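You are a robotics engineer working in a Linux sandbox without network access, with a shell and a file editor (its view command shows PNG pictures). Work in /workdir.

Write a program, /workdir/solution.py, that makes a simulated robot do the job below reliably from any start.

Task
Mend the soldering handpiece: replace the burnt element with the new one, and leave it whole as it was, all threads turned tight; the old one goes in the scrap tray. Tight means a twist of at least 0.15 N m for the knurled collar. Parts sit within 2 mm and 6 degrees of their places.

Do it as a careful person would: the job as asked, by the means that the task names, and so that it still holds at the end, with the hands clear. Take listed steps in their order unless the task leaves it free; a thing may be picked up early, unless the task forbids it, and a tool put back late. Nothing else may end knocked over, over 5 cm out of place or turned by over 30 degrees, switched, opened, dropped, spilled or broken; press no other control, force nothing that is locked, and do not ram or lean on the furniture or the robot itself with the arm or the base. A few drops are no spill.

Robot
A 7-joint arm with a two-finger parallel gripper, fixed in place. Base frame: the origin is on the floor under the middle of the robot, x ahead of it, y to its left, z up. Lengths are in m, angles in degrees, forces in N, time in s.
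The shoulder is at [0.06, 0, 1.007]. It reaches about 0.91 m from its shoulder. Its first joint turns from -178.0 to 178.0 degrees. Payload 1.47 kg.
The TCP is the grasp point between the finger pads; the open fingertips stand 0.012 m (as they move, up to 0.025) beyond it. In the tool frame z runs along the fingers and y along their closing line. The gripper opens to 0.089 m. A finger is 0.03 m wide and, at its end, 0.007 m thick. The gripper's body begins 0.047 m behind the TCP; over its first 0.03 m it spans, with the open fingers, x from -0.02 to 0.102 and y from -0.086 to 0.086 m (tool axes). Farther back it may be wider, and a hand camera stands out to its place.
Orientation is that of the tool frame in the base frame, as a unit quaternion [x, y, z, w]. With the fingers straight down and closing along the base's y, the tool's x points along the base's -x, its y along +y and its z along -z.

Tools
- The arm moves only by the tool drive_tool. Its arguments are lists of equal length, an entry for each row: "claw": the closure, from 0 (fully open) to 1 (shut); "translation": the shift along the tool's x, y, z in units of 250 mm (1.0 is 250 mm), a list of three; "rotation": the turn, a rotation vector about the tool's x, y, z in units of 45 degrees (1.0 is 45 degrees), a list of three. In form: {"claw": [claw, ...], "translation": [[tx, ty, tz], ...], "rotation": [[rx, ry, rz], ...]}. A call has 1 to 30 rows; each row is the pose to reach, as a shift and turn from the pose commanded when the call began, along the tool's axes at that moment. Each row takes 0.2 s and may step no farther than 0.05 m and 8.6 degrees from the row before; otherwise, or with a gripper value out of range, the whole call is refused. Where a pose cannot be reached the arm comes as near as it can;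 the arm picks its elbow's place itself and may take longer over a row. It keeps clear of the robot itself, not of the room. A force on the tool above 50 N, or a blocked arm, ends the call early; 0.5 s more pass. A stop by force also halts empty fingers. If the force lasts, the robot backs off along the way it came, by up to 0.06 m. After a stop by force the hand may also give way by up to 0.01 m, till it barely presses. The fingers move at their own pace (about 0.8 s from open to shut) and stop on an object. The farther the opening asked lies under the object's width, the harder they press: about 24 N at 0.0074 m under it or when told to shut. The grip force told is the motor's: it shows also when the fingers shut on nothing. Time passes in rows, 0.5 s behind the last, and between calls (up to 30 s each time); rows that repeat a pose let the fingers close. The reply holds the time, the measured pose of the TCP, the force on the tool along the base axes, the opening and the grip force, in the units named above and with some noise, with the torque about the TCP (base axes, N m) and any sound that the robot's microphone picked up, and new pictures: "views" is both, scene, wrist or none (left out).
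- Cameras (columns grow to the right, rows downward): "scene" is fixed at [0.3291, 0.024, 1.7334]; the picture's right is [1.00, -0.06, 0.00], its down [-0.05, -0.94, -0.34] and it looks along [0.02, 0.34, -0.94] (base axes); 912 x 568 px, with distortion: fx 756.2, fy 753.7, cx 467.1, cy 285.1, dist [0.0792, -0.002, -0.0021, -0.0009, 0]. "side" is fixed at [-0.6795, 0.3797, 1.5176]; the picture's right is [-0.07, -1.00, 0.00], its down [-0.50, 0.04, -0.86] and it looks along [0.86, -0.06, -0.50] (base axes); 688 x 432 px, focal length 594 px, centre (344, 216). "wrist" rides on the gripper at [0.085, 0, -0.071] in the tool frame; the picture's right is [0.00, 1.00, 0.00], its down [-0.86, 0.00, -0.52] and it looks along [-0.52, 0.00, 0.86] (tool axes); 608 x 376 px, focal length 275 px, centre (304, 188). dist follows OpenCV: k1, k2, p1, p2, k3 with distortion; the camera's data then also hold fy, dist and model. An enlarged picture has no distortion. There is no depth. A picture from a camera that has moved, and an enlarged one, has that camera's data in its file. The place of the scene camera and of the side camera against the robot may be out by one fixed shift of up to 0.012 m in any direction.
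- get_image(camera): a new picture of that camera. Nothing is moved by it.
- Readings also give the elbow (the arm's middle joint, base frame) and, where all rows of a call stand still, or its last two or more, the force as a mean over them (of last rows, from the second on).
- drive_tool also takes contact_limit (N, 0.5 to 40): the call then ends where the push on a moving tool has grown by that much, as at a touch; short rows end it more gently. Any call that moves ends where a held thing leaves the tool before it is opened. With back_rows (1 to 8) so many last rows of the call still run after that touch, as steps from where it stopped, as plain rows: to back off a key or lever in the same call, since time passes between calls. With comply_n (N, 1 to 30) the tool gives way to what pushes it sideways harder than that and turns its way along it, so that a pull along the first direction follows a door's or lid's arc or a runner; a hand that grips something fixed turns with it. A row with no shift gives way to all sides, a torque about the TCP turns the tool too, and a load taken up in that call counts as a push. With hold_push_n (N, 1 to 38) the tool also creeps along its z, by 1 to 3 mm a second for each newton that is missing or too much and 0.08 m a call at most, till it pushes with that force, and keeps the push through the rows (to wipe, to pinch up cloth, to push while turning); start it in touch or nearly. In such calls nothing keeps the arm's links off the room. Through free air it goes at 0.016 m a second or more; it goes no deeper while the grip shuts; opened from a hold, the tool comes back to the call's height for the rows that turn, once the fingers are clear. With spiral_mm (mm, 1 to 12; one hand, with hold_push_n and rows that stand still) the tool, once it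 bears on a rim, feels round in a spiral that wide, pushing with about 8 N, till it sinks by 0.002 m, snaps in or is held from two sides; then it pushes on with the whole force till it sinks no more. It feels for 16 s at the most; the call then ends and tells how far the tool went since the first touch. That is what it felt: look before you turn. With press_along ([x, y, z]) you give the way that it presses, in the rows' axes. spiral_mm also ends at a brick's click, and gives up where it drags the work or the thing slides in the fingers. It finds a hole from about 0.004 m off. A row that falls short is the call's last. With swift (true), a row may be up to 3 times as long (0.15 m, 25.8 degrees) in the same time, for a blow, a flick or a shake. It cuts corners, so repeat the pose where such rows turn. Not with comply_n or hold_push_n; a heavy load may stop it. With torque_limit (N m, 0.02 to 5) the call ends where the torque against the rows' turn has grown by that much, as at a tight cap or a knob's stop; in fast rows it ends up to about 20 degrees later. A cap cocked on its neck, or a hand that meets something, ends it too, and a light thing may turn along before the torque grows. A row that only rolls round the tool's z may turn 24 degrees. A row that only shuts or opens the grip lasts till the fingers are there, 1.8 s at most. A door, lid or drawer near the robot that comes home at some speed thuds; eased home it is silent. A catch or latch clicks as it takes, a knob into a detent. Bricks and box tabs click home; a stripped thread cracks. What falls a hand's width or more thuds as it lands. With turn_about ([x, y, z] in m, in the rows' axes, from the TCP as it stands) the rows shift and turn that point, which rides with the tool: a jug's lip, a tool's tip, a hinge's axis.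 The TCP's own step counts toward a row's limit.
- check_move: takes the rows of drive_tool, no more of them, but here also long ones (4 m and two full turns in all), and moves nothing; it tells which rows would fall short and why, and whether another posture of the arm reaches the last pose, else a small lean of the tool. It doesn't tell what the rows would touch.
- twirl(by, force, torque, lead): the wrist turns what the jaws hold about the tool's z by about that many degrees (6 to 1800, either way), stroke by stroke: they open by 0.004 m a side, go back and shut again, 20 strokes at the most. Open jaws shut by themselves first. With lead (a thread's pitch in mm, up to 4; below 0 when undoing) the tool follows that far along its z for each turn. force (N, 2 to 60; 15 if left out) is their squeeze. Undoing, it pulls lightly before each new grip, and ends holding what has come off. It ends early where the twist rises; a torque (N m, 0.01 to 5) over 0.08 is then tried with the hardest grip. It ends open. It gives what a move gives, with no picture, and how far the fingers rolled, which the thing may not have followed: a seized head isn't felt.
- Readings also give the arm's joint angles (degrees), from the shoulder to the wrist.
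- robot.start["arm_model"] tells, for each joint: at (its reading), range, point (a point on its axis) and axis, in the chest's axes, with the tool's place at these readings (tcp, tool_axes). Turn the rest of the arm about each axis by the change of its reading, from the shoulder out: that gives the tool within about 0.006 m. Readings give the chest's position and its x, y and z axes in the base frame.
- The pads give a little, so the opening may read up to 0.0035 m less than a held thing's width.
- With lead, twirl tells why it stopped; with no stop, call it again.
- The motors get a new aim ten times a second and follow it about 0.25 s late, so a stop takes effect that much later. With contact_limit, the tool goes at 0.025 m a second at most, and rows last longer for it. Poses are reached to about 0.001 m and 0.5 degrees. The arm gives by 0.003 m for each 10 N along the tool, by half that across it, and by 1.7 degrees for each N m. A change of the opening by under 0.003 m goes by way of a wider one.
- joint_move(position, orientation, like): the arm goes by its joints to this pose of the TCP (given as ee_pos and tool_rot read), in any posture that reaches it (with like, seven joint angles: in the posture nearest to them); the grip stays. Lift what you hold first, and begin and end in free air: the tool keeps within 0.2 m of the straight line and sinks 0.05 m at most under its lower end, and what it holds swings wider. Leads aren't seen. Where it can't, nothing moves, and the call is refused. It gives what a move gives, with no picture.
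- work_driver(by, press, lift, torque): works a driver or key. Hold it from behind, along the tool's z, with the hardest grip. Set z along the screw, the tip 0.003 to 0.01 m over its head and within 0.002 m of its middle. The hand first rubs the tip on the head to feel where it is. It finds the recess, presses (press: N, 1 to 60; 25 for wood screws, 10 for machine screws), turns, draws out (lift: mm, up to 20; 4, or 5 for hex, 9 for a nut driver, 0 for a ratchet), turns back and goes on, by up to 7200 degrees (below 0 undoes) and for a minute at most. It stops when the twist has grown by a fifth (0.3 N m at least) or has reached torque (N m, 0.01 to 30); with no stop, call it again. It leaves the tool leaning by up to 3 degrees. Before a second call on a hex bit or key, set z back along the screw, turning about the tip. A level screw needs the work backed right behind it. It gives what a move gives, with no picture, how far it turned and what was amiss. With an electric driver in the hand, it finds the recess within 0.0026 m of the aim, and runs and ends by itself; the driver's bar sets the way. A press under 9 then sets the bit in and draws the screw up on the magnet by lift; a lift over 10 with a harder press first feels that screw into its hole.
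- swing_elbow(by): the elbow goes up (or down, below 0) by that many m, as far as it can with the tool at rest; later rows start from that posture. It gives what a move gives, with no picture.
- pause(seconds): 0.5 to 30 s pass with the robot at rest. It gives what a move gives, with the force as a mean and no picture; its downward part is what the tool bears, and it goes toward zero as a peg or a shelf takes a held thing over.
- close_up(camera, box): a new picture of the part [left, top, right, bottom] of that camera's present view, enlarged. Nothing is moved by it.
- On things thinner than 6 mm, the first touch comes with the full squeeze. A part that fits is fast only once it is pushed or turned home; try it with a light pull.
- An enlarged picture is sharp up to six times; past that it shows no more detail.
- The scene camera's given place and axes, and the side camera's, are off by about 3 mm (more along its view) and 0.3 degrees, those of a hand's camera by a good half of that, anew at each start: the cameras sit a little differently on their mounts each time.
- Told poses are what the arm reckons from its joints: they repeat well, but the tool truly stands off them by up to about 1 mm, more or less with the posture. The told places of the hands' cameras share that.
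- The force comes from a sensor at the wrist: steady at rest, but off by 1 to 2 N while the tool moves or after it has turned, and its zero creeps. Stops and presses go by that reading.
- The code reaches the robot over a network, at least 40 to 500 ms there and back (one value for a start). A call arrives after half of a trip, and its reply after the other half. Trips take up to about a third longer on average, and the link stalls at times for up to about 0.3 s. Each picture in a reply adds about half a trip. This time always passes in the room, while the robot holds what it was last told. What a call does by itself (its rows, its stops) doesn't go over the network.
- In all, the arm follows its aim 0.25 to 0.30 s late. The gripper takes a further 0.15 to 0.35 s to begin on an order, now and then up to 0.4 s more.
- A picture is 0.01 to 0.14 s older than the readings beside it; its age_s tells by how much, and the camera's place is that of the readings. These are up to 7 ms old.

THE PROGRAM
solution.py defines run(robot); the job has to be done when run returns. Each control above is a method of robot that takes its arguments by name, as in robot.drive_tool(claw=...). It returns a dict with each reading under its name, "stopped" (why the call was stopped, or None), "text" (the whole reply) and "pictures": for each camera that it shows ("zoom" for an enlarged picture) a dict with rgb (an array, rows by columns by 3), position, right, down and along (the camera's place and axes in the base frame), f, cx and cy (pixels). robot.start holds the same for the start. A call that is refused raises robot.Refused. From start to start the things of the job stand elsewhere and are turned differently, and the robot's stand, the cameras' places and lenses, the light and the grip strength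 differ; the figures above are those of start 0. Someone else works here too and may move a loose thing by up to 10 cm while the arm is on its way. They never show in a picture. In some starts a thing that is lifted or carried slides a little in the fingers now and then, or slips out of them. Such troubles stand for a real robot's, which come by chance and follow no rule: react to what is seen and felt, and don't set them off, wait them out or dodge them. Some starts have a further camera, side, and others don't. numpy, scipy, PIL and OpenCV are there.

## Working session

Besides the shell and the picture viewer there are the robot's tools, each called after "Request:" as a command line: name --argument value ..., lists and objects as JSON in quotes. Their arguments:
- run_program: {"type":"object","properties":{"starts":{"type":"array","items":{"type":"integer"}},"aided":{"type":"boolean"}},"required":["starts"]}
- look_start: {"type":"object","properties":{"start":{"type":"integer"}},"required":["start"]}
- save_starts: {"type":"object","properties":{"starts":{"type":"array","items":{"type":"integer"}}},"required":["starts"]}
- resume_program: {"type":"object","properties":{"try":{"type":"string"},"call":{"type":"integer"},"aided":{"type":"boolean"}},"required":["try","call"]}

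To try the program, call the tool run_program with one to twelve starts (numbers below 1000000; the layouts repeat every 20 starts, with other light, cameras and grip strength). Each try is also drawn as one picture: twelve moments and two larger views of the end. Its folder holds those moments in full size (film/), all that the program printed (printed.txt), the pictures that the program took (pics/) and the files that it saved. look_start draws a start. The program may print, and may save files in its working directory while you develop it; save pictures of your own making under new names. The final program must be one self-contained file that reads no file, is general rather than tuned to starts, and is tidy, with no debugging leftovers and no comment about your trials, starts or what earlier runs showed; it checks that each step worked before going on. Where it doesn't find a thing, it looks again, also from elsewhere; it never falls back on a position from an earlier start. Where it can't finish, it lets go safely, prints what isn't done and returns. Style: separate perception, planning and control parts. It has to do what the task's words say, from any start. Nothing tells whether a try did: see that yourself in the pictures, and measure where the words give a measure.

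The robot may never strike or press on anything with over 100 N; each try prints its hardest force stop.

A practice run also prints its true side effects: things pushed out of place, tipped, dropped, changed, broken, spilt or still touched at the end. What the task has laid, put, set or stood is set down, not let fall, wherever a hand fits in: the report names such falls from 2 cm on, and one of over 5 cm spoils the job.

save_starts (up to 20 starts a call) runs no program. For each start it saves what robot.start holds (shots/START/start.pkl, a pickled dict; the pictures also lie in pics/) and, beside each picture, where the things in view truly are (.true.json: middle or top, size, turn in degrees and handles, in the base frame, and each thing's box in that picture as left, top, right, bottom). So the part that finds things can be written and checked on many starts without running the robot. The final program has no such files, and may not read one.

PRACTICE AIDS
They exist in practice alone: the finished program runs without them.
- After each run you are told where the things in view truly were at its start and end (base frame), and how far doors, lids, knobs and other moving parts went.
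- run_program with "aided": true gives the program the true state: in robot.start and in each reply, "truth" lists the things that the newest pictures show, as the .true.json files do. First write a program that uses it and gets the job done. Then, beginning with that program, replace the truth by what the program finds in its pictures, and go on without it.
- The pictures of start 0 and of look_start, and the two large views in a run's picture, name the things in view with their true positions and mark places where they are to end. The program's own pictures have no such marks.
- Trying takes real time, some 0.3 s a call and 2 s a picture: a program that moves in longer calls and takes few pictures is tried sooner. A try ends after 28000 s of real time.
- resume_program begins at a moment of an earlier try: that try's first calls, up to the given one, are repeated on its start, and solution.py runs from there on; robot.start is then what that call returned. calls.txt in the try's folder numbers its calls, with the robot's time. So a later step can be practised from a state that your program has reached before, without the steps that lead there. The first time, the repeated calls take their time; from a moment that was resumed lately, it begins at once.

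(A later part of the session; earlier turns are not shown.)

```bash
cd /workdir; cat src/d_plan.py src/e_control.py
```

```text
# ----------------------------------------------------------------------------------------------
# Planning
# ----------------------------------------------------------------------------------------------

ROLLS = range(0, 360, 10)
HANDY_TILT = -12
FLOOR_GAP = 1.2 * MM


def tool_axes(yaw, tilt):
    """Fingers down, the camera's side towards yaw; a tilt below 0 brings the camera on top."""
    return turn(UP, yaw) @ turn(EX, 180) @ turn(EY, -tilt)


def looking_at(point, yaw, tilt, distance):
    """The tool's pose whose camera has the point in view, beyond the fingertips."""
    axes = tool_axes(yaw, tilt)
    return Pose(point - axes @ (CAMERA_PLACE + distance * unit([-0.4, 0, 1])), axes)


def points_down(tool):
    return tool.axis[2] < -0.48 and abs(tool.R[2, 1]) < 0.12


def eased(count):
    """Fractions from 0 to 1 whose steps begin and end gently and stay under 1 / count."""
    f = np.linspace(0, 1, math.ceil(1.34 * count + 1e-9) + 1)
    return f - np.sin(2 * math.pi * f) / (6 * math.pi)


def straight(start, end, step, gently=False):
    """The poses of a straight move, from start on."""
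    spin = Rotation.from_matrix(end.R @ start.R.T).as_rotvec()
    count = max(np.linalg.norm(end.p - start.p) / step, start.angle_to(end) / 8)
    fractions = eased(count) if gently else np.linspace(0, 1, math.ceil(count + 1e-9) + 1)
    return [Pose(start.p + f * (end.p - start.p), Rotation.from_rotvec(f * spin).as_matrix() @ start.R)
            for f in fractions]


def helix(start, pivot, angle, rise):
    """The poses of a turn about the upright through pivot, from start on."""
    return [start.turned(turn(UP, f * angle), pivot).shifted(UP * f * rise)
            for f in np.linspace(0, 1, math.ceil(abs(angle) / 8) + 1)]


class Kinematics:
    """The arm's joints, as the robot tells them."""

    EAGERNESS = np.array([1, 1, 0.3, 1, 1, 1, 1])
    LEVER = 0.3

    def __init__(self, start):
        model = start['arm_model']
        chest = Pose(start['chest position'], np.transpose(start['chest axes']))
        self.points, self.axes = chest.apply(model['point']), unit(model['axis']) @ chest.R.T
        self.home, self.limits = np.array(model['at'], float), np.array(model['range'], float)
        self.tool = Pose(start['ee_pos'], Rotation.from_quat(start['tool_rot']).as_matrix())
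        self.shoulder = self.points[0]

    def bearing(self, point):
        return heading(point - self.shoulder)

    def coordinates(self, tool):
        """Bearing, reach, height, yaw from outward and lean: the wrist can move evenly in these."""
        bearing = self.bearing(tool.p)
        axes = turn(UP, -bearing) @ tool.R
        lean = unit(np.cross(-UP, axes[:, 2])) * math.radians(angle_between(-UP, axes[:, 2]))
        yaw = heading(Rotation.from_rotvec(-lean).apply(axes[:, 0]))
        reach = np.linalg.norm(level(tool.p - self.shoulder))
        return np.array([bearing, reach, tool.p[2], yaw, *lean])

    def pose(self, bearing, reach, height, yaw, *lean):
        outward = turn(UP, bearing)
        return Pose(at_height(self.shoulder + reach * outward[:, 0], height),
                    outward @ Rotation.from_rotvec(lean).as_matrix() @ tool_axes(yaw, 0))

    def swing(self, start, end, step):
        """The poses of a move round the robot, from start on, that keeps off the wrist's stop."""
        a, b = self.coordinates(start), self.coordinates(end)
        probes = [self.pose(*(a + f * (b - a))) for f in np.linspace(0, 1, 9)]
        count = 8 * max(max(np.linalg.norm(q.p - p.p) / step, p.angle_to(q) / (200 * step))
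                        for p, q in zip(probes, probes[1:]))
        return [self.pose(*(a + f * (b - a))) for f in eased(count)]

    def errors_and_jacobians(self, joints, places, attitudes):
        R, shift, pivots, axes = np.eye(3)[None], np.zeros((len(joints), 3)), [], []
        for point, axis, angle in zip(self.points, self.axes, np.radians(joints - self.home).T):
            pivots.append(R @ point + shift)
            R = R @ Rotation.from_rotvec(angle[:, None] * axis).as_matrix()
            axes.append(R @ axis)
            shift = pivots[-1] - R @ point
        tcp = R @ self.tool.p + shift
        spin = Rotation.from_matrix(attitudes @ (R @ self.tool.R).transpose(0, 2, 1)).as_rotvec()
        columns = [np.hstack([np.cross(a, tcp - p), self.LEVER * a]) for p, a in zip(pivots, axes)]
        return np.hstack([places - tcp, self.LEVER * spin]), np.stack(columns, -1) * self.EAGERNESS

    def strain(self, tools):
        """For each pose, how near it takes the arm to a stop or a dead point; inf if too far."""
        places, attitudes = np.array([t.p for t in tools]), np.array([t.R for t in tools])
        bearings, _, _, yaws, *_ = np.array([self.coordinates(t) for t in tools]).T
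        joints = np.tile(self.home, (len(tools), 1))
        joints[:, 0] += (bearings - self.bearing(self.tool.p)) * self.axes[0, 2]
        joints[:, -1] += (yaws - self.coordinates(self.tool)[3]) * self.axes[-1, 2]
        for _ in range(16):
            errors, J = self.errors_and_jacobians(joints, places, attitudes)
            JT = J.transpose(0, 2, 1)
            steps = (JT @ np.linalg.solve(J @ JT + 2e-4 * np.eye(6), errors[..., None]))[..., 0]
            steps = np.degrees(steps) * self.EAGERNESS
            joints += steps / np.maximum(np.abs(steps).max(1, keepdims=True) / 15, 1)
        margin = np.minimum(joints - self.limits[:, 0], self.limits[:, 1] - joints)
        freedom = np.linalg.svd(J, compute_uv=False)[:, -1]
        strain = (3 * shortfall(margin, 40).sum(1) + 2.5 * shortfall(freedom, 0.09)
                  + (joints[:, 4] / 90) ** 2 + (yaws / 150) ** 4)
        reached = (np.abs(errors).max(1) < MM) & (margin.min(1) > 12) & (np.abs(yaws) < 150)
        return np.where(reached, strain, np.inf)


def shortfall(values, enough):
    return np.maximum(1 - values / enough, 0) ** 2


class Hold:
    """A part in the hand: its pose in the tool frame, and the opening that lets it go."""

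    def __init__(self, part, pose, opening):
        self.part, self.pose, self.opening = part, pose, opening

    @classmethod
    def taken(cls, part, pose, tool, opening):
        """The hold that comes of shutting the fingers, which centre and square the part."""
        axis = unit((pose.axis @ tool.R) * [1, 0, 1])
        middle = tool.local(pose.apply(UP * part.grip.mean())) * [1, 0, 1]
        axes = np.column_stack([np.cross(EY, axis), EY, axis])
        return cls(part, Pose(middle - axis * part.grip.mean(), axes), opening)

    def bite(self):
        """How long a stretch of the part's grip lies between the pads."""
        heights = np.arange(*self.part.grip, 0.5 * MM)
        x, _, z = self.pose.apply(heights[:, None] * UP).T
        return 0.5 * MM * np.sum((np.abs(x) < 14 * MM) & (z < FINGERTIP[2]))

    def boxes(self):
        shape = self.part.shape
        ends = np.linspace(0, shape.length, 5)[:, None] * UP
        beads = self.pose.apply(np.stack([ends[:-1], ends[1:]], 1))
        spread = shape.radius * np.sqrt(1 - np.minimum(self.pose.axis ** 2, 1))
        return np.stack([beads.min(1) - spread, beads.max(1) + spread], 1)


class Post:
    """A place where a part stands upright; it begins to go on with its foot entry higher."""

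    def __init__(self, foot, entry):
        self.foot, self.entry = foot, entry

    def tools(self, hold, scene):
        tools = [Pose(self.foot, turn(UP, roll)) @ hold.pose.inverse() for roll in ROLLS]
        return [tool.shifted(UP * min(too_low(tool, hold.opening, scene), 0.6 * self.entry))
                for tool in tools]

    def holds(self, part, pose):
        off = pose.p - self.foot
        return (np.linalg.norm(level(off)) < 4 * MM and off[2] < 2.5 * MM
                and angle_between(pose.axis, UP) < 15)


class Bed:
    """A level place where a part lies, as large as the block."""

    entry = 0.0

    def __init__(self, pose, block):
        self.pose, self.block = pose, block

    def tools(self, hold, scene):
        part, tools = hold.part, []
        middle = at_height(self.pose.p, scene.floor(self.pose.p) + part.shape.radius)
        for roll in ROLLS:
            for side in (90, -90):
                axes = self.pose.R @ turn(UP, roll) @ turn(EY, side)
                tool = Pose(middle - axes[:, 2] * part.length / 2, axes) @ hold.pose.inverse()
                if points_down(tool):
                    tools.append(tool.shifted(UP * too_low(tool, hold.opening, scene)))
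        return tools

    def holds(self, part, pose):
        ends = self.pose.local(pose.apply([ORIGIN, UP * part.length]))
        return self.block.covers(ends).all() and ends[:, 2].max() < self.block.high[2]


def too_low(tool, opening, scene):
    """By how much the fingers have to rise to shut clear of the surface under them."""
    pads = np.concatenate([finger_boxes(opening)[::4], finger_boxes(opening / 2)[::4]])
    corners = tool.apply(box_corners(pads))
    return max((scene.floor(corners) - corners[..., 2]).max() + FLOOR_GAP, 0.0)


class Planner:
    """Chooses poses and routes that the arm reaches easily and that keep the hand clear."""

    def __init__(self, kinematics, scene):
        self.kinematics, self.scene = kinematics, scene

    def seat(self, part):
        """The part's place on the handpiece; the collar's is on top of its thread."""
        height = part.seat + (THREAD_LENGTH if part is COLLAR else 0.0)
        return Post(self.scene.base.p + UP * height, part.mouth - height)

    def peg(self, part):
        return Post(self.scene.rest.pose.apply(PEG_PLACES[part.peg]), PEGS[part.peg].length)

    def scrap(self, part):
        return Bed(self.scene.tray.pose, TRAY)

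    def gaps(self, tools, opening, hold=None):
        """For each pose, the clearance of each box of the fingers, the hand and the held part."""
        own = np.concatenate([finger_boxes(opening), HAND_BOXES])
        boxes = np.concatenate([own, hold.boxes()]) if hold else own
        middles, halves = boxes.mean(1)[:, None], (boxes[:, 1] - boxes[:, 0])[:, None] / 2
        low, high = boxes.min((0, 1)) - 0.04, boxes.max((0, 1)) + 0.04
        obstacles, gaps = self.scene.obstacles(), []
        for tool in tools:
            near = tool.local(obstacles)
            near = near[((near > low) & (near < high)).all(1)]
            outside = np.maximum(np.abs(near - middles) - halves, 0)
            gaps.append(np.sqrt((outside ** 2).sum(-1).min(1, initial=0.04 ** 2)))
        corners = np.array([tool.apply(box_corners(own)) for tool in tools])
        gaps = np.array(gaps)
        gaps[:, :len(own)] = np.minimum(gaps[:, :len(own)],
                                        (corners[..., 2] - self.scene.floor(corners)).min(-1))
        return gaps

    def costs(self, tools, opening, hold=None, rise=0.0):
        """What speaks against each pose, which also has to be reached rise higher; inf rules out."""
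        if not tools:
            return np.array([np.inf])
        gaps = self.gaps(tools, opening, hold)
        body = np.isin(np.arange(gaps.shape[1]) - len(finger_boxes(0)), range(len(HAND_BOXES)))
        costs = 2 * shortfall(gaps, np.where(body, 30 * MM, 6 * MM)).sum(1)
        costs[(gaps < np.where(body, 4 * MM, 0.6 * MM)).any(1)] = np.inf
        strain = self.kinematics.strain(tools + [tool.shifted(UP * rise) for tool in tools])
        leans = np.array([angle_between(tool.axis, -UP) for tool in tools])
        return costs + strain.reshape(2, -1).max(0) + (leans / 50) ** 4

    def cheapest(self, tools, now, opening, hold=None, rise=0.0):
        costs = self.costs(tools, opening, hold, rise)
        if not np.isfinite(costs.min()):
            raise Trouble('there is no room for the hand')
        yaws = np.array([self.kinematics.coordinates(tool)[3] for tool in (now, *tools)])
        return tools[np.argmin(costs + np.abs(yaws[1:] - yaws[0]) / 400)]

    def viewpoint(self, point, now, opening, seen_from=(), tilts=(-35, -15, 10, 30)):
        """A pose for a close look at the point, well apart from the eyes it was seen from."""
        for distance, apart in ((0.2, 45), (0.27, 35), (0.34, 25), (0.4, 0)):
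            tools = [looking_at(point, yaw, tilt, distance) for yaw in ROLLS[::2] for tilt in tilts]
            tools = [tool for tool, gaps in zip(tools, self.gaps(tools, opening))
                     if gaps.min() > 18 * MM and self.sees(tool, point, seen_from, apart)]
            if self.costs(tools, opening).min() < 2:
                return self.cheapest(tools, now, opening)
        raise Trouble('there is no room for a close look')

    def sees(self, tool, point, seen_from, apart):
        eye = tool.apply(CAMERA_PLACE)
        before = point + unit(eye - point) * 25 * MM
        return (all(angle_between(eye - point, other - point) >= apart for other in seen_from)
                and not any(thing.hides(before[None], eye)[0] for thing in self.scene.solids()))

    def gripping(self, part, pose, roll, pitch, opening):
        """The tool's pose for one way of taking the part, as deep as the surface below allows."""
        axes = Pose.along(ORIGIN, pose.axis).R @ tool_axes(roll, pitch)
        standing = abs(pose.axis[2]) > 0.8
        tips = pose.apply(UP * part.grip[int(abs(pitch) > 90)]) - UP * (0 if standing else 7 * MM)
        tool = Pose(tips - axes @ FINGERTIP, axes)
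        way = UP + standing * 3 * axes[2, 0] * axes[:, 0]
        return tool.shifted(way / way[2] * too_low(tool, opening, self.scene))

    def headroom(self, pose):
        """How far a part has to rise to be clear of everything near it."""
        obstacles = self.scene.obstacles()
        near = np.linalg.norm((obstacles - pose.p)[:, :2], axis=1) < 0.05
        return max(obstacles[near, 2].max(initial=0) + 0.02, self.scene.bench + 0.12) - pose.p[2]

    def placing_costs(self, hold, goal):
        tools = goal.tools(hold, self.scene)
        if isinstance(goal, Bed):
            return tools, dict(opening=hold.opening, hold=hold, rise=0.12)
        return tools, dict(opening=hold.opening, rise=self.headroom(Pose(goal.foot)))

    def grasp(self, part, pose, goal, opening):
        """The best roll and pitch for taking the part so that it can reach the goal, or None."""
        best, choice, rise = np.inf, None, self.headroom(pose)
        for pitch in sorted(range(-132, 133, 6), key=lambda p: abs(p - HANDY_TILT)):
            awkward = abs(pitch - HANDY_TILT) / 40
            if awkward >= best:
                break
            frame = Pose.along(ORIGIN, pose.axis)
            rolls = [r for r in ROLLS if points_down(frame @ Pose(ORIGIN, tool_axes(r, pitch)))]
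            tools = [self.gripping(part, pose, roll, pitch, opening) for roll in rolls]
            costs = self.costs(tools, opening, rise=rise)
            if awkward + costs.min() >= best:
                continue
            hold = Hold.taken(part, pose, tools[costs.argmin()], opening)
            if hold.bite() < 3 * MM:
                continue
            places, terms = self.placing_costs(hold, goal)
            total = (awkward + costs.min() + self.costs(places, **terms).min()
                     + 6 * shortfall(hold.bite(), 9 * MM))
            if total < best:
                best, choice = total, (rolls[costs.argmin()], pitch)
        return choice

    def placing(self, hold, goal, now):
        """The tool's pose at which the held part is in its place."""
        tools, terms = self.placing_costs(hold, goal)
        return self.cheapest(tools, now, **terms)

    def stroke(self, opening):
        """Where a stroke that undoes the collar best begins, and how far it can turn."""
        pose, choices = Pose(at_height(self.scene.base.p, self.scene.poses[COLLAR].p[2])), []
        for pitch in (-30, -35):
            tools = [self.gripping(COLLAR, pose, roll, pitch, opening) for roll in ROLLS]
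            costs = np.tile(self.costs(tools, opening, rise=self.headroom(pose)), 2)
            choices += [(costs[k:k + sweep // ROLLS.step + 1].max() - sweep / 30, tool, sweep)
                        for k, tool in enumerate(tools) for sweep in (140, 100, 60)]
        cost, tool, sweep = min(choices, key=lambda choice: choice[0])
        if not np.isfinite(cost):
            raise Trouble('there is no room to turn the collar')
        return tool, sweep

    def overlap(self, part, pose):
        """How far the part has to rise to come off whatever it stands on."""
        obstacles = self.scene.obstacles()
        near = np.linalg.norm((obstacles - pose.p)[:, :2], axis=1) < part.shape.radius + 8 * MM
        return obstacles[near, 2].max(initial=pose.p[2]) - pose.p[2] + 8 * MM

    def has_in_view(self, tool, point):
        x, y, z = tool.local(point)
        return abs(x) < 0.05 and abs(y) < 0.015 and 0.05 < z < 0.16

    def aloft(self, tool, opening, hold, height=0.1):
        """The pose, raised until the hand and what it holds are that height over the bench."""
        boxes = np.concatenate([finger_boxes(opening), HAND_BOXES, *([hold.boxes()] if hold else [])])
        lowest = tool.apply(box_corners(boxes))[..., 2].min()
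        return tool.shifted(UP * max(self.scene.bench + height - lowest, 0))

    def route(self, start, end, opening, hold):
        """The poses of the lowest way up, across and down that passes well clear of everything."""
        for height in np.arange(0.1, 0.26, 0.015):
            first, last = (self.aloft(tool, opening, hold, height) for tool in (start, end))
            if self.gaps(self.kinematics.swing(first, last, 0.02), opening, hold).min() > 15 * MM:
                break
        return (straight(start, first, 0.035, gently=True)
                + self.kinematics.swing(first, last, 0.04)[1:]
                + straight(last, end, 0.03, gently=True)[1:])


# ----------------------------------------------------------------------------------------------
# Control
# ----------------------------------------------------------------------------------------------

WIDE_OPEN = 0.0887
OPENINGS = [0.0, 0.0128, 0.0281, 0.0448, 0.0619, WIDE_OPEN]
CLOSURES = [1.0, 0.85, 0.68, 0.5, 0.3, 0.0]


class Arm:
    """Moves the hand, and notices when a held part leaves it."""

    def __init__(self, robot):
        self.robot = robot
        self.hold = None
        self.opening = robot.start['width']
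        self.note(robot.start)

    def note(self, reply):
        self.reply, self.width = reply, reply['width']
        self.pose = Pose(reply['ee_pos'], Rotation.from_quat(reply['tool_rot']).as_matrix())
        if self.hold and self.width < 0.57 * self.hold.part.width:
            part, self.hold = self.hold.part, None
            raise Trouble(f'the {part.name} is not between the fingers')

    def drive(self, path, **options):
        """Follow the poses, of which the first stands for the present one; False if stopped."""
        closure = float(np.interp(self.opening, OPENINGS, CLOSURES))
        for first in range(0, len(path) - 1, 30):
            rows = [path[first].inverse() @ pose for pose in path[first + 1:first + 31]]
            spins = Rotation.from_matrix([row.R for row in rows]).as_rotvec()
            self.note(self.robot.drive_tool(claw=[closure] * len(rows),
                                            translation=[(row.p / 0.25).tolist() for row in rows],
                                            rotation=(np.degrees(spins) / 45).tolist(), **options))
            if self.reply['stopped']:
                return False
        return True

    def near(self, pose, distance, angle):
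        return np.linalg.norm(pose.p - self.pose.p) < distance and pose.angle_to(self.pose) < angle

    def follow(self, path):
        """Go along a path through free air, and come to rest at its end."""
        if not self.drive(path + [path[-1]]):
            raise Trouble(f"the arm was stopped: {self.reply['stopped']}")
        if not self.near(path[-1], 15 * MM, 5):
            raise Trouble('the arm fell short of its aim')

    def settle(self, pose):
        """Make a short move through free air, and trim it by the measured pose."""
        for _ in range(3):
            if self.near(pose, 0.6 * MM, 0.6):
                return
            self.follow(straight(self.pose, pose, 0.02, gently=True))

    def feel(self, shift, force, step=4 * MM):
        """Shift the hand until it meets that force; True if it went all the way."""
        return self.drive(straight(self.pose, self.pose.shifted(shift), step), contact_limit=force)

    def feel_for_hole(self):
        self.drive([self.pose] * 11, hold_push_n=4, spiral_mm=3, press_along=(-self.pose.R[2]).tolist())

    def open(self, opening):
        self.hold, self.opening = None, opening
        self.drive([self.pose] * 3)

    def grip(self, hold):
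        self.open(0.0)
        if abs(self.width - hold.part.width) > 3 * MM:
            width = self.width
            self.open(hold.opening)
            raise Trouble(f'the fingers shut to {width / MM:.0f} mm on the {hold.part.name}')
        self.hold = hold

    def wait(self, seconds):
        self.note(self.robot.pause(seconds=seconds))

    def twist(self, pivot):
        """The torque on the hand about the upright through pivot."""
        lever = np.cross(self.pose.p - pivot, self.reply['contact_force'])
        return self.reply['moment'][2] + lever[2]


class Camera:
    """Takes pictures with the hand's camera."""

    def __init__(self, robot, arm):
        self.robot, self.arm, self.mount = robot, arm, np.zeros(3)
        self.first = self.wide()

    def view(self, picture):
        return View(picture, self.arm.pose, self.arm.width, self.mount)

    def wide(self):
        return self.view(self.robot.get_image(camera='wrist')['pictures']['wrist'])

    def zoom(self, points, margin):
        """An enlarged picture of the points and of so much around them."""
        around = (points[:, None] + np.vstack([np.eye(3), -np.eye(3)]) * margin).reshape(-1, 3)
        pixels = self.first.project(self.first.tool.apply(self.arm.pose.local(around)))
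        least = self.first.size / 6
        low = np.clip(pixels.min(0), 0, self.first.size - least)
        high = np.clip(pixels.max(0), low + least, self.first.size)
        reply = self.robot.close_up(camera='wrist', box=[int(edge) for edge in (*low, *high)])
        return self.view(reply['pictures']['zoom'])
```

```bash
cd /workdir; cat src/f_job.py
```

```text
# ----------------------------------------------------------------------------------------------
# The job
# ----------------------------------------------------------------------------------------------

ATTEMPTS = 7
SURE = 0.6
FINGER_ROOM = 14 * MM
TIGHT = 0.15


class Scout:
    """Carries the camera about and keeps the scene up to date."""

    def __init__(self, arm, camera, kinematics):
        self.arm, self.camera, self.kinematics = arm, camera, kinematics
        self.scene = self.planner = None
        self.references = []

    def travel(self, tool):
        self.arm.follow(self.planner.route(self.arm.pose, tool, self.arm.width, self.arm.hold))

    def survey(self):
        """Find the handpiece, the rest with the new element, the tray and the leaflet."""
        self.set_base(self.search_handpiece())
        self.measure_handpiece()
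        self.find_loose_things()

    def set_base(self, base):
        self.scene = Scene(base)
        self.planner = Planner(self.kinematics, self.scene)

    def lookout(self, bearing, reach):
        """A look straight down from the height at which the hand began."""
        height = max(self.kinematics.tool.p[2], self.kinematics.shoulder[2] + 0.08)
        tool = Pose(self.kinematics.pose(bearing, reach, height, 0, 0, 0, 0).p, tool_axes(bearing, -30))
        self.arm.follow(self.kinematics.swing(self.arm.pose, tool, 0.04))
        return self.camera.wide()

    def search_handpiece(self):
        tray = spot_tray(self.camera.first)
        ahead = self.kinematics.bearing(self.arm.pose.p if tray is None else tray)
        for reach in (0.42, 0.55, 0.32):
            for aside in (0, 25, -25, 60, -60):
                first = self.lookout(ahead + aside, reach)
                tray = spot_tray(first)
                if tray is None or not find_tray(first, tray[2] - TRAY.high[2]):
                    continue
                holders = spot_holders(first, tray[2] - TRAY.high[2])
                zooms = [[self.camera.zoom(guess.skin(), 0.04)] for guess in holders]
                self.lookout(self.kinematics.bearing(holders[0].centre) + 15, reach - 0.04)
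                for guess, views in zip(holders, zooms):
                    views.append(self.camera.zoom(guess.skin(), 0.04))
                    found = best_fit(views, [guess], shifts(*np.eye(3) * 0.025))
                    if found:
                        return found.pose
        raise GiveUp('the handpiece was not found')

    def measure_handpiece(self):
        """Sight the handpiece from all round, which also shows how the camera sits on the hand."""
        guess, views, sightings = self.scene.handpiece(), [], []
        outward = self.kinematics.bearing(guess.centre)
        for yaw, tilt in ((0, -20), (75, -15), (125, 25), (-75, -15), (-125, 25)):
            tool = looking_at(guess.centre + UP * 0.03, outward + yaw, tilt, 0.2)
            if not np.isfinite(self.planner.costs([tool], self.arm.width).min()):
                continue
            self.travel(tool)
            view = self.camera.zoom(guess.skin(), 8 * MM)
            found = best_fit([view], [guess], shifts(*np.eye(3) * 8 * MM))
            if found:
                views.append(view)
                sightings.append(found.centre)
        if len(views) < 3:
            raise Trouble('the handpiece did not show from close by')
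        centre, self.camera.mount = calibrate(views, sightings)
        self.set_base(guess.pose.shifted(centre - guess.centre))

    def overviews(self):
        """Looks down on the bench from a few places round the handpiece."""
        outward = self.kinematics.bearing(self.scene.base.p)
        for back, aside in ((0.1, 0.1), (0.1, -0.1), (0.0, 0.0)):
            middle = self.scene.base.p + turn(UP, outward) @ [-back, aside, 0]
            self.travel(looking_at(middle, outward, -25, 0.38))
            yield self.camera.wide()

    def find_loose_things(self):
        scene = self.scene
        self.references = list(self.overviews())
        scene.leaflet = find_leaflet(self.references[-1], scene.bench, scene.base.p,
                                     self.kinematics.bearing(scene.base.p))
        scene.holder = fit(self.references, scene.holder, turns(20, UP), [scene.handpiece()])[0]
        scene.tray = clearest(self.references, find_tray, scene.bench)
        plate = clearest(self.references, find_plate, scene.bench)
        if not scene.tray or not plate:
            raise Trouble('the tray or the rest was not found')
        rests = [Thing(REST, plate.pose @ Pose(ORIGIN, turn(UP, angle))) for angle in (0, 180)]
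        rests.sort(key=lambda rest: -rest.pose.R[:, 0] @ (rest.pose.p - self.kinematics.shoulder))
        for scene.rest in rests:
            scene.poses[NEW] = Pose(self.planner.peg(NEW).foot)
            if self.find_on_post(NEW, self.planner.peg(NEW)):
                return
        raise Trouble('the new element was not found')

    def review(self):
        """Look whether the rest or the tray has been moved; True if one has."""
        scene, view, moved = self.scene, self.camera.wide(), False
        if is_gone(view, scene.rest, scene.solids([scene.rest])):
            pose = self.find_again(view, find_plate).pose
            ends_swapped = pose.R[:, 0] @ scene.rest.pose.R[:, 0] < 0
            scene.move_rest(pose @ Pose(ORIGIN, turn(UP, 180 * ends_swapped)))
            moved = True
        if is_gone(view, scene.tray, scene.solids()):
            scene.move_tray(self.find_again(view, find_tray).pose)
            moved = True
        return moved

    def find_again(self, view, finder):
        for view in itertools.chain([view], self.overviews()):
            found = finder(view, self.scene.bench)
            if found:
                return found
        raise Trouble('the tray or the rest was not found again')

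    def approach(self, plan, height):
        """Go to that height over the pose that plan() gives, planning anew if things have moved."""
        for _ in range(4):
            tool = plan()
            hover = tool.shifted(UP * height)
            self.travel(self.planner.aloft(hover, self.arm.width, self.arm.hold))
            if not self.review():
                self.arm.settle(hover)
                return tool
        raise Trouble('the things on the bench do not stay put')

    def two_looks(self, points, margin):
        """Enlarged pictures of the points from two sides."""
        views = []
        for _ in range(2):
            middle = points.mean(0)
            if views or not self.planner.has_in_view(self.arm.pose, middle):
                self.travel(self.planner.viewpoint(middle, self.arm.pose, self.arm.width,
                                                   [view.eye for view in views]))
            views.append(self.camera.zoom(points, margin))
        return views

    def find_on_post(self, part, post):
        """Look whether the part stands on the post, at any depth, and note where."""
        depths = np.linspace(0, post.entry, int(post.entry / (20 * MM)) + 2)
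        guesses = [part.at(Pose(post.foot + UP * depth)) for depth in depths]
        views = self.two_looks(np.vstack([guess.skin() for guess in guesses]), 6 * MM)
        freedoms = shifts(*np.diag([4, 4, 11]) * MM) + turns(6, EX, EY)
        return self.identify(part, views, guesses, freedoms)

    def identify(self, part, views, guesses, freedoms):
        found = best_fit(views, guesses, freedoms, self.scene.solids([part]), SURE)
        if found:
            self.scene.poses[part] = found.pose
        return bool(found)

    def locate(self, part, sites):
        """Find the part at one of the sites, or else wherever it has fallen."""
        self.review()
        for site in sites:
            place = site(part)
            if isinstance(place, Post) and self.find_on_post(part, place):
                return
            if isinstance(place, Bed) and part in self.scene.poses:
                guess = part.at(self.scene.poses[part])
                views = self.two_looks(guess.skin(), 30 * MM)
                freedoms = on_bench(20 * MM, 25) + shifts(UP * 10 * MM) + turns(10, np.cross(UP, guess.pose.axis))
                if self.identify(part, views, [guess], freedoms):
                    return
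        raise GiveUp(f'the {part.name} was not found')

    def sight_part(self, part):
        """The part's pose as seen from just above it."""
        guess = part.at(self.scene.poses[part])
        view = self.camera.zoom(guess.skin(), 6 * MM)
        across = [EX, EY] if abs(guess.pose.axis[2]) > 0.8 else [UP]
        freedoms = shifts(EX * 4 * MM, EY * 4 * MM) + turns(3, *across)
        found = best_fit([view], [guess], freedoms, self.scene.solids([part]), SURE)
        if not found:
            raise Trouble(f'the {part.name} is not where it was')
        self.scene.poses[part] = found.pose
        return found.pose

    def sight_hold(self):
        """See how the part sits between the fingers."""
        hold, tool = self.arm.hold, self.arm.pose
        guess = hold.part.at(tool @ hold.pose)
        view = self.camera.zoom(guess.skin(), 8 * MM)
        x, y, z = guess.pose.R.T
        found = best_fit([view], [guess], shifts(x * 3 * MM, y * MM, z * 10 * MM) + turns(6, y))
        if found:
            hold.pose = tool.inverse() @ found.pose

    def sight_post(self, part, site):
        """The foot of the site's post as seen from just above it."""
        scene, post = self.scene, site(part)
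        held = part.at(self.arm.pose @ self.arm.hold.pose)
        if site == self.planner.peg:
            views = [self.camera.wide(), self.camera.zoom(post.foot[None], 35 * MM)]
            found = best_fit(views, [scene.rest], on_bench(4 * MM, 2), [held, *scene.solids([scene.rest])])
            if not found:
                raise Trouble('the rest is not where it was')
            scene.move_rest(found.pose)
            return site(part).foot
        guess = scene.handpiece()
        view = self.camera.zoom(guess.skin(), 4 * MM)
        found = best_fit([view], [guess], shifts(EX * 2 * MM, EY * 2 * MM), [held]) or guess
        return at_height(found.pose.p, post.foot[2])


class Mender:
    """The steps of the job."""

    def __init__(self, robot):
        self.arm = Arm(robot)
        self.scout = Scout(self.arm, Camera(robot, self.arm), Kinematics(robot.start))

    @property
    def scene(self):
        return self.scout.scene

    @property
    def planner(self):
        return self.scout.planner

    def mend(self):
        self.scout.survey()
        seat, peg = self.planner.seat, self.planner.peg
        for part in (COLLAR, BARREL, BIT):
            self.bring(part, seat, peg)
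        self.bring(OLD, seat, self.planner.scrap)
        for part in (NEW, BIT, BARREL, COLLAR):
            self.bring(part, peg, seat)
        self.screw_collar()
        self.scout.find_on_post(COLLAR, seat(COLLAR))

    def bring(self, part, origin, site):
        for _ in range(ATTEMPTS):
            try:
                if part is COLLAR and part in self.scene.parts_on(self.scene.base.p) and site != self.planner.seat:
                    self.unscrew_collar()
                else:
                    self.pick(part, site)
                self.place(part, site)
            except Trouble as trouble:
                print(f'Trying again: {trouble}.')
                self.let_go()
            self.scout.locate(part, [site, origin])
            if site(part).holds(part, self.scene.poses[part]):
                return
        raise GiveUp(f'the {part.name} could not be put in its place')

    def pick(self, part, site):
        arm, scene, planner = self.arm, self.scene, self.planner
        opening = part.width + FINGER_ROOM

        def plan():
            way = planner.grasp(part, scene.poses[part], site(part), opening)
            if not way:
                raise Trouble(f'there is no way to take the {part.name}')
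            return planner.gripping(part, scene.poses[part], *way, opening)

        arm.open(opening)
        tool = self.scout.approach(plan, planner.headroom(scene.poses[part]) - part.grip[0])
        grip = UP * part.grip.mean()
        before = scene.poses[part].apply(grip)
        pose = self.scout.sight_part(part)
        self.reach_down(tool.shifted(level(pose.apply(grip) - before)))
        arm.grip(Hold.taken(part, pose, arm.pose, opening))
        self.lift(part)

    def reach_down(self, tool):
        arm = self.arm
        arm.settle(Pose(at_height(tool.p, arm.pose.p[2]), tool.R))
        arm.feel(tool.p - arm.pose.p, force=4)
        if not arm.near(tool, 3 * MM, 3):
            raise Trouble('the fingers met something on their way down')

    def lift(self, part):
        pose = self.scene.poses.pop(part)
        if not self.arm.feel(UP * self.planner.overlap(part, pose), force=20):
            raise Trouble(f'the {part.name} does not come off')

    def place(self, part, site):
        arm, hold = self.arm, self.arm.hold
        for _ in range(3):
            hover = site(part).entry + 15 * MM
            tool = self.scout.approach(lambda: self.planner.placing(hold, site(part), arm.pose), hover)
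            aimed = tool @ hold.pose
            self.scout.sight_hold()
            if isinstance(site(part), Bed):
                arm.feel(-UP * hover, force=2, step=2 * MM)
                break
            aimed.p = at_height(self.scout.sight_post(part, site), aimed.p[2])
            if self.insert(aimed @ hold.pose.inverse(), site(part).entry):
                break
        else:
            raise Trouble(f'the {part.name} does not go on')
        self.scene.poses[part] = arm.pose @ hold.pose
        arm.open(hold.opening)
        self.rise()

    def insert(self, tool, entry):
        """Lower the held part onto its post, feeling round if it catches; True if it went on."""
        arm = self.arm
        arm.settle(tool.shifted(UP * (entry + 5 * MM)))
        for _ in range(3):
            arm.feel(UP * (tool.p[2] - arm.pose.p[2] - 4 * MM), force=3, step=2 * MM)
            if arm.pose.p[2] < tool.p[2] + 3 * MM:
                return True
            arm.feel_for_hole()
        arm.feel(UP * (tool.p[2] + entry + 15 * MM - arm.pose.p[2]), force=20)
        return False

    def rise(self):
        """Draw the open fingers up, clear of what stands under them."""
        arm = self.arm
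        height = self.planner.headroom(Pose(arm.pose.apply(FINGERTIP)))
        arm.follow(straight(arm.pose, arm.pose.shifted(UP * max(height, 0)), 0.02, gently=True))

    def let_go(self):
        """Set down whatever is between the fingers, and rise."""
        arm = self.arm
        arm.hold = None
        if arm.opening == 0 and arm.width > 2 * MM:
            arm.feel(UP * (self.scene.bench - arm.pose.p[2]), force=3)
        arm.open(min(arm.width + FINGER_ROOM, WIDE_OPEN))
        self.rise()

    def reach_collar(self):
        opening = COLLAR.width + FINGER_ROOM
        tool, sweep = self.planner.stroke(opening)
        self.arm.open(opening)
        return tool, sweep, Hold.taken(COLLAR, self.scene.poses[COLLAR], tool, opening)

    def unscrew_collar(self):
        """Undo the collar stroke by stroke until it follows a light pull, and lift it off."""
        arm, pivot = self.arm, self.scene.base.p
        tool, sweep, hold = self.reach_collar()
        lead = THREAD_PITCH * sweep / 360
        self.scout.approach(lambda: tool, self.planner.headroom(self.scene.poses[COLLAR]))
        self.reach_down(tool)
        for _ in range(math.ceil(1.7 * THREAD_LENGTH / lead)):
            arm.settle(tool)
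            arm.grip(hold)
            arm.follow(helix(tool, pivot, sweep, lead))
            tool = tool.shifted(UP * lead)
            if self.follows_pull():
                return self.lift(COLLAR)
            arm.open(hold.opening)
            arm.follow(helix(arm.pose, pivot, -sweep, tool.p[2] - arm.pose.p[2]))
        raise Trouble('the collar does not come off its thread')

    def follows_pull(self):
        arm = self.arm
        start = arm.pose.p[2]
        for pull in (2.5 * MM, 5 * MM):
            arm.drive([arm.pose] + [arm.pose.shifted(UP * 2.5 * MM)] * 2)
            if arm.pose.p[2] - start < 0.7 * pull:
                return False
        return True

    def screw_collar(self):
        """Run the collar down its thread stroke by stroke, and turn it tight."""
        arm, pivot = self.arm, self.scene.base.p
        tool, sweep, hold = self.reach_collar()
        lead = THREAD_PITCH * sweep / 360
        tool = tool.turned(turn(UP, sweep), pivot)
        lowest = tool.p[2] - (self.scene.poses[COLLAR].p[2] - self.scene.bench - COLLAR.seat)
        self.scout.approach(lambda: tool, self.planner.headroom(self.scene.poses[COLLAR]))
        self.reach_down(tool)
        for _ in range(math.ceil(1.7 * THREAD_LENGTH / lead)):
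            arm.settle(tool)
            arm.grip(hold)
            stopped = not arm.drive(helix(tool, pivot, -sweep, -lead - 0.5 * MM), torque_limit=0.2)
            tight = stopped and self.tighten(hold)
            arm.open(hold.opening)
            if tight:
                return self.rise()
            tool = Pose(at_height(tool.p, max(tool.p[2] - lead, lowest)), tool.R)
            back = wrapped(heading(tool.R[:, 1]) - heading(arm.pose.R[:, 1]))
            arm.follow(helix(arm.pose, pivot, back, tool.p[2] - arm.pose.p[2]))
        raise Trouble('the collar does not get tight')

    def tighten(self, hold):
        """Turn on in small steps; True if the twist, against that of the open hand, was enough."""
        arm, pivot = self.arm, self.scene.base.p
        twists = []
        for _ in range(16):
            arm.drive(helix(arm.pose, pivot, -2, 0))
            twists.append(arm.twist(pivot))
            if len(twists) > 1 and min(twists[-2:]) > 1.7 * TIGHT:
                break
        arm.open(hold.opening)
        return min(twists[-2:]) - arm.twist(pivot) > 1.4 * TIGHT


def run(robot):
    Mender(robot).mend()
```

```bash
cd /workdir; cat dev/hook.py dev/show.py dev/tl.py dev/x1.py; ls runs/013_start0; C=2 python3 dev/show.py 013_start0 v2 v3 v4
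```

```text
# ---- development hooks (not part of the final program) ----
import pickle, time, traceback, builtins, sys
np.set_printoptions(precision=2, suppress=True, linewidth=200)
_log = open('log.txt', 'w')
_S = dict(n=0, calls=0, truth={}, t=0, robot=None)
def L(*a): builtins.print('[%d %.0fs]' % (_S['calls'], _S['t']), *a, file=_log, flush=True)
def print(*a): L('PRINT', *a); builtins.print(*a)
_TN = {'new element': 'new element', 'burnt element': 'burnt element', 'soldering bit': 'copper soldering bit', 'barrel': 'steel barrel', 'collar': 'knurled collar'}
_PARTS = [NEW, OLD, BIT, BARREL, COLLAR]
def _caller(skip=()):
    f = sys._getframe(2); names = []
    while f and len(names) < 2:
        n = f.f_code.co_name
        if n not in ('<listcomp>', '<lambda>', 'best_fit', 'drive', 'follow', 'w', 'view', '<genexpr>'): names.append(n)
        f = f.f_back
    return '<'.join(names)
class _Proxy:
    def __init__(s, r): s._r = r; s.start = r.start; s.Refused = r.Refused
    def __getattr__(s, name):
        def w(**kw):
            if 'before' in _S: _S['before'](name, kw)
            o = getattr(s._r, name)(**kw); _S['calls'] += 1; _S['t'] = o.get('time_s', _S['t'])
            if o.get('truth'): _S['truth'] = {t['name']: t for t in o['truth']}
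            if 'ee_pos' in o and name not in ('get_image', 'close_up'):
                R = Rotation.from_quat(o['tool_rot']).as_matrix(); tip = np.array(o['ee_pos']) + R @ FINGERTIP
                heard = [l for l in o['text'].split('\n') if 'heard' in l or 'short' in l or 'sank' in l or 'spiral' in l]
                L('  ', _caller(), len(kw.get('claw', [])), 'tip', np.round(tip * 1000, 1), 'F', o['contact_force'], 'Mz', o['moment'][2], 'w', o['width'], 'q', np.round(o['joint angles']).astype(int), (o['stopped'] or '')[:90], *heard)
            return o
        return w
_view0 = View.__init__
def _view(self, picture, tool, opening, mount):
    _view0(self, picture, tool, opening, mount); _S['n'] += 1; self.n = _S['n']
    P = {k: v for k, v in picture.items() if k != 'rgb'}; P['png'] = cv2.imencode('.png', self.rgb)[1]
    P.update(ee=(tool.p, tool.R), opening=opening, mount=mount, truth=_S['truth'], who=_caller())
    pickle.dump(P, open('v%03d.pkl' % self.n, 'wb'))
View.__init__ = _view
def _name(thing):
    if len(thing.pieces) == 1:
        for p in _PARTS:
            if thing.pieces[0][0] is p.shape: return p.name
    s = thing.pieces[0][0]
    if s is HANDLE: return 'hp:' + ','.join(p.name for p in _PARTS if any(p.shape is q for q, _ in thing.pieces))
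    return 'tray' if s is TRAY else ('plate' if len(thing.pieces) == 1 else 'rest') if s is PLATE else 'holder'
_fits = []
_fit0 = fit
def fit(views, thing, freedoms, others=()):
    t0 = time.process_time(); found, share = _fit0(views, thing, freedoms, others)
    name = _name(thing); t = _S['truth'].get(_TN.get(name))
    err = '' if not t else 'TRUTH err %s tilt %s' % ((found.centre - t['centre']) * 1000, t['tilt'])
    L('FIT#%d' % len(_fits), _caller(), name, [v.n for v in views], 'share %.2f' % share, 'at', found.pose.p * 1000, 'moved', (found.centre - thing.centre) * 1000, '%.1fdeg' % found.pose.angle_to(thing.pose), 'tilt %.1f' % angle_between(found.pose.axis, UP), err, '%.1fs' % (time.process_time() - t0))
    D = lambda t: (_name(t), t.pose.p, t.pose.R)
    _fits.append(dict(views=[v.n for v in views], guess=D(thing), found=D(found), share=share, others=[D(o) for o in others], freedoms=freedoms, who=_caller(), truth=t))
    return found, share
_cal0 = calibrate
def calibrate(views, sightings):
    c, m = _cal0(views, sightings); L('CAL', c * 1000, 'mount', m * 1000)
    for v, p in zip(views, sightings): L('   resid', (p + v.tool.R @ (m - v.mount) - c) @ v.axes.T * 1000)
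    return c, m
def _trace(cls, name):
    f = getattr(cls, name)
    def w(self, *a, **k):
        L('>>', name, *[getattr(x, 'name', None) or getattr(x, '__name__', '') for x in a]); _S[cls.__name__] = self
        return f(self, *a, **k)
    setattr(cls, name, w)
for _n in ('bring', 'pick', 'place', 'let_go', 'unscrew_collar', 'screw_collar', 'tighten'):
    if hasattr(Mender, _n): _trace(Mender, _n)
for _n in ('locate',): _trace(Scout, _n)
_tw0 = Arm.twist
def _tw(self, pivot):
    t = _tw0(self, pivot); L('twist %.3f' % t); return t
Arm.twist = _tw
_run0 = run
def run(robot):
    _S['robot'] = _Proxy(robot)
    try:
        _run0(_S['robot'])
        if 'after' in _S: _S['after']()
    except Exception:
        L(traceback.format_exc()); builtins.print(traceback.format_exc()[-600:])
    finally:
        pickle.dump(_fits, open('fits.pkl', 'wb')); L('cpu', time.process_time())
# show.py run fitnumbers... (vN for a plain view)
exec(open('/workdir/dev/tl.py').read())
import os
run=glob.glob('/workdir/runs/'+sys.argv[1]+'*')[0]; F=loadfits(run); ims=[]
for a in sys.argv[2:]:
    if a[0]=='v': v=loadview(run,int(a[1:])); ims.append(overlay(v,[],a+' '+v.who)); continue
    f=F[int(a)]
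    for n in f['views']: ims.append(overlay(loadview(run,n),[mkthing(f['found'])],'#%s v%d %s %s %.2f'%(a,n,f['who'],f['found'][0][:14],f['share']),[mkthing(o) for o in f['others']]))
montage(ims,int(os.environ.get('C',3)),sc=float(os.environ.get('SC',1)))
import sys, pickle, glob, time, json
for f in sorted(glob.glob('/workdir/src/*.py')): exec(compile(open(f).read(), f, 'exec'))
np.set_printoptions(precision=2, suppress=True, linewidth=200)
def oldview(f, opening, mount=np.zeros(3)):
    P = pickle.load(open(f, 'rb')); v = View(P, Pose(*P['ee']), opening, mount); v.truth = {t['name']: t for t in P['truth'] or []}; return v
def overlay(view, things, text='', others=(), g=0.7):
    im = (255 * (view.rgb[:, :, ::-1] / 255.) ** g).astype(np.uint8).copy()
    cs, _ = cv2.findContours(view.clear, cv2.RETR_LIST, cv2.CHAIN_APPROX_NONE); cv2.drawContours(im, cs, -1, (160, 90, 0), 1)
    for t in things:
        o = Outline(view, t, (), others)
        if len(o.pixels) == 0: continue
        w = o.edge_offsets(2.0)[1]
        for p, k in zip(o.pixels, w): cv2.circle(im, tuple((p * 16).round().astype(int)), 12, (0, 255, 0) if k else (0, 0, 255), -1, cv2.LINE_AA, 4)
    cv2.putText(im, text, (3, 14), 0, .5, (0, 255, 255), 1)
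    return im
def montage(ims, cols=3, out='/workdir/m.png', sc=1):
    ims = [cv2.resize(i, (int(608 * sc), int(376 * sc)), interpolation=cv2.INTER_AREA) for i in ims]
    while len(ims) % cols: ims.append(ims[0] * 0)
    cv2.imwrite(out, np.vstack([np.hstack(ims[i:i + cols]) for i in range(0, len(ims), cols)]))
TN = {NEW: 'new element', OLD: 'burnt element', BIT: 'copper soldering bit', BARREL: 'steel barrel', COLLAR: 'knurled collar'}
def loadview(run, n):
    P = pickle.load(open(f'{run}/v{n:03d}.pkl', 'rb')); P['rgb'] = cv2.imdecode(P['png'], 1)
    v = View(P, Pose(*P['ee']), P['opening'], P['mount']); v.truth = P['truth']; v.n = n; v.who = P['who']; return v
PARTS = {p.name: p for p in (NEW, OLD, BIT, BARREL, COLLAR)}
def mkthing(d):
    n, pose = d[0], Pose(d[1], d[2])
    if n in PARTS: return PARTS[n].at(pose)
    if n.startswith('hp:'): return handpiece_at(pose, [PARTS[k] for k in n[3:].split(',') if k])
    return Thing({'tray': [(TRAY, ORIGIN)], 'plate': [(PLATE, ORIGIN)], 'rest': REST, 'holder': HOLDER}[n], pose)
def loadfits(run): return pickle.load(open(run + '/fits.pkl', 'rb'))
def _run0(robot):
    m = Mender(robot); sc = m.scout; sc.camera.mount = np.array([-.4, 1.5, 1.19]) * MM
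    sc.set_base(Pose([.42896, .37091, .74], turn(UP, 45)))
    S = m.scene; S.rest = Thing(REST, Pose([.2965, .4517, .74], turn(UP, 38)))
    for p in (NEW, BIT, BARREL, COLLAR): S.poses[p] = Pose(m.planner.peg(p).foot)
    m.arm.open(0.08)
    def look(pts, tilts, margin=2 * MM):
        sc.travel(m.planner.viewpoint(pts.mean(0), m.arm.pose, .08, tilts=tilts)); return sc.camera.zoom(pts, margin)
    C = COLLAR.at(S.poses[COLLAR]).skin()
    for t in ((44,), (25,), (-22,)): look(C, t); L(t, _S['n'])
    E = S.poses[NEW].p
    for t in ((44,), (0,)):
        look(np.array([E + UP * .01]), t, 12 * MM); sc.camera.zoom(np.array([E + UP * .066]), 6 * MM); L(t, _S['n'])
    look(S.rest.pose.apply([[-.11, 0, .006]]), (44,), 32 * MM)
    for t in ((38,), (-22,)): look(S.holder.skin(), t, 15 * MM)
    sc.travel(looking_at(S.base.p + UP * .03, 45 + 90, 40, .25)); sc.camera.zoom(S.holder.skin(), 15 * MM)
    m.arm.open(0.03)
    X = S.base.p + [-.07, -.08, .05]; R = tool_axes(45, 0)
    sc.travel(Pose(X - R @ FINGERTIP, R)); m.arm.feel(-UP * .06, 3, 2 * MM); L(m.arm.reply['text']); L({k: v for k, v in m.arm.reply.items() if k != 'text'})
    m.arm.feel(UP * .06, 3)
    L(robot.check_move(claw=[.5], translation=[[2, 0, 0]], rotation=[[0, 0, 0]]))
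calls.txt
film
film.png
fits.pkl
log.txt
pics
printed.txt
solution.py
v001.pkl
v002.pkl
v003.pkl
v004.pkl
v005.pkl
v006.pkl
v007.pkl
v008.pkl
v009.pkl
```

```bash
cd /workdir; cat runs/013_start0/log.txt | tail -12; C=3 python3 dev/show.py 013_start0 v2 v3 v4 v5 v6 v7 v8 v9
```

```text
    ~~~~~^^^^^^^^^^^^^
  File "solution.py", line 1665, in _run0
    for t in ((38,), (-22,)): look(S.holder.skin(), t, 15 * MM)
                              ~~~~^^^^^^^^^^^^^^^^^^^^^^^^^^^^^
  File "solution.py", line 1658, in look
    sc.travel(m.planner.viewpoint(pts.mean(0), m.arm.pose, .08, tilts=tilts)); return sc.camera.zoom(pts, margin)
              ~~~~~~~~~~~~~~~~~~~^^^^^^^^^^^^^^^^^^^^^^^^^^^^^^^^^^^^^^^^^^^
  File "solution.py", line 963, in viewpoint
    raise Trouble('there is no room for a close look')
<run_path>.Trouble: there is no room for a close look

[16 429s] cpu 0.9511805
```

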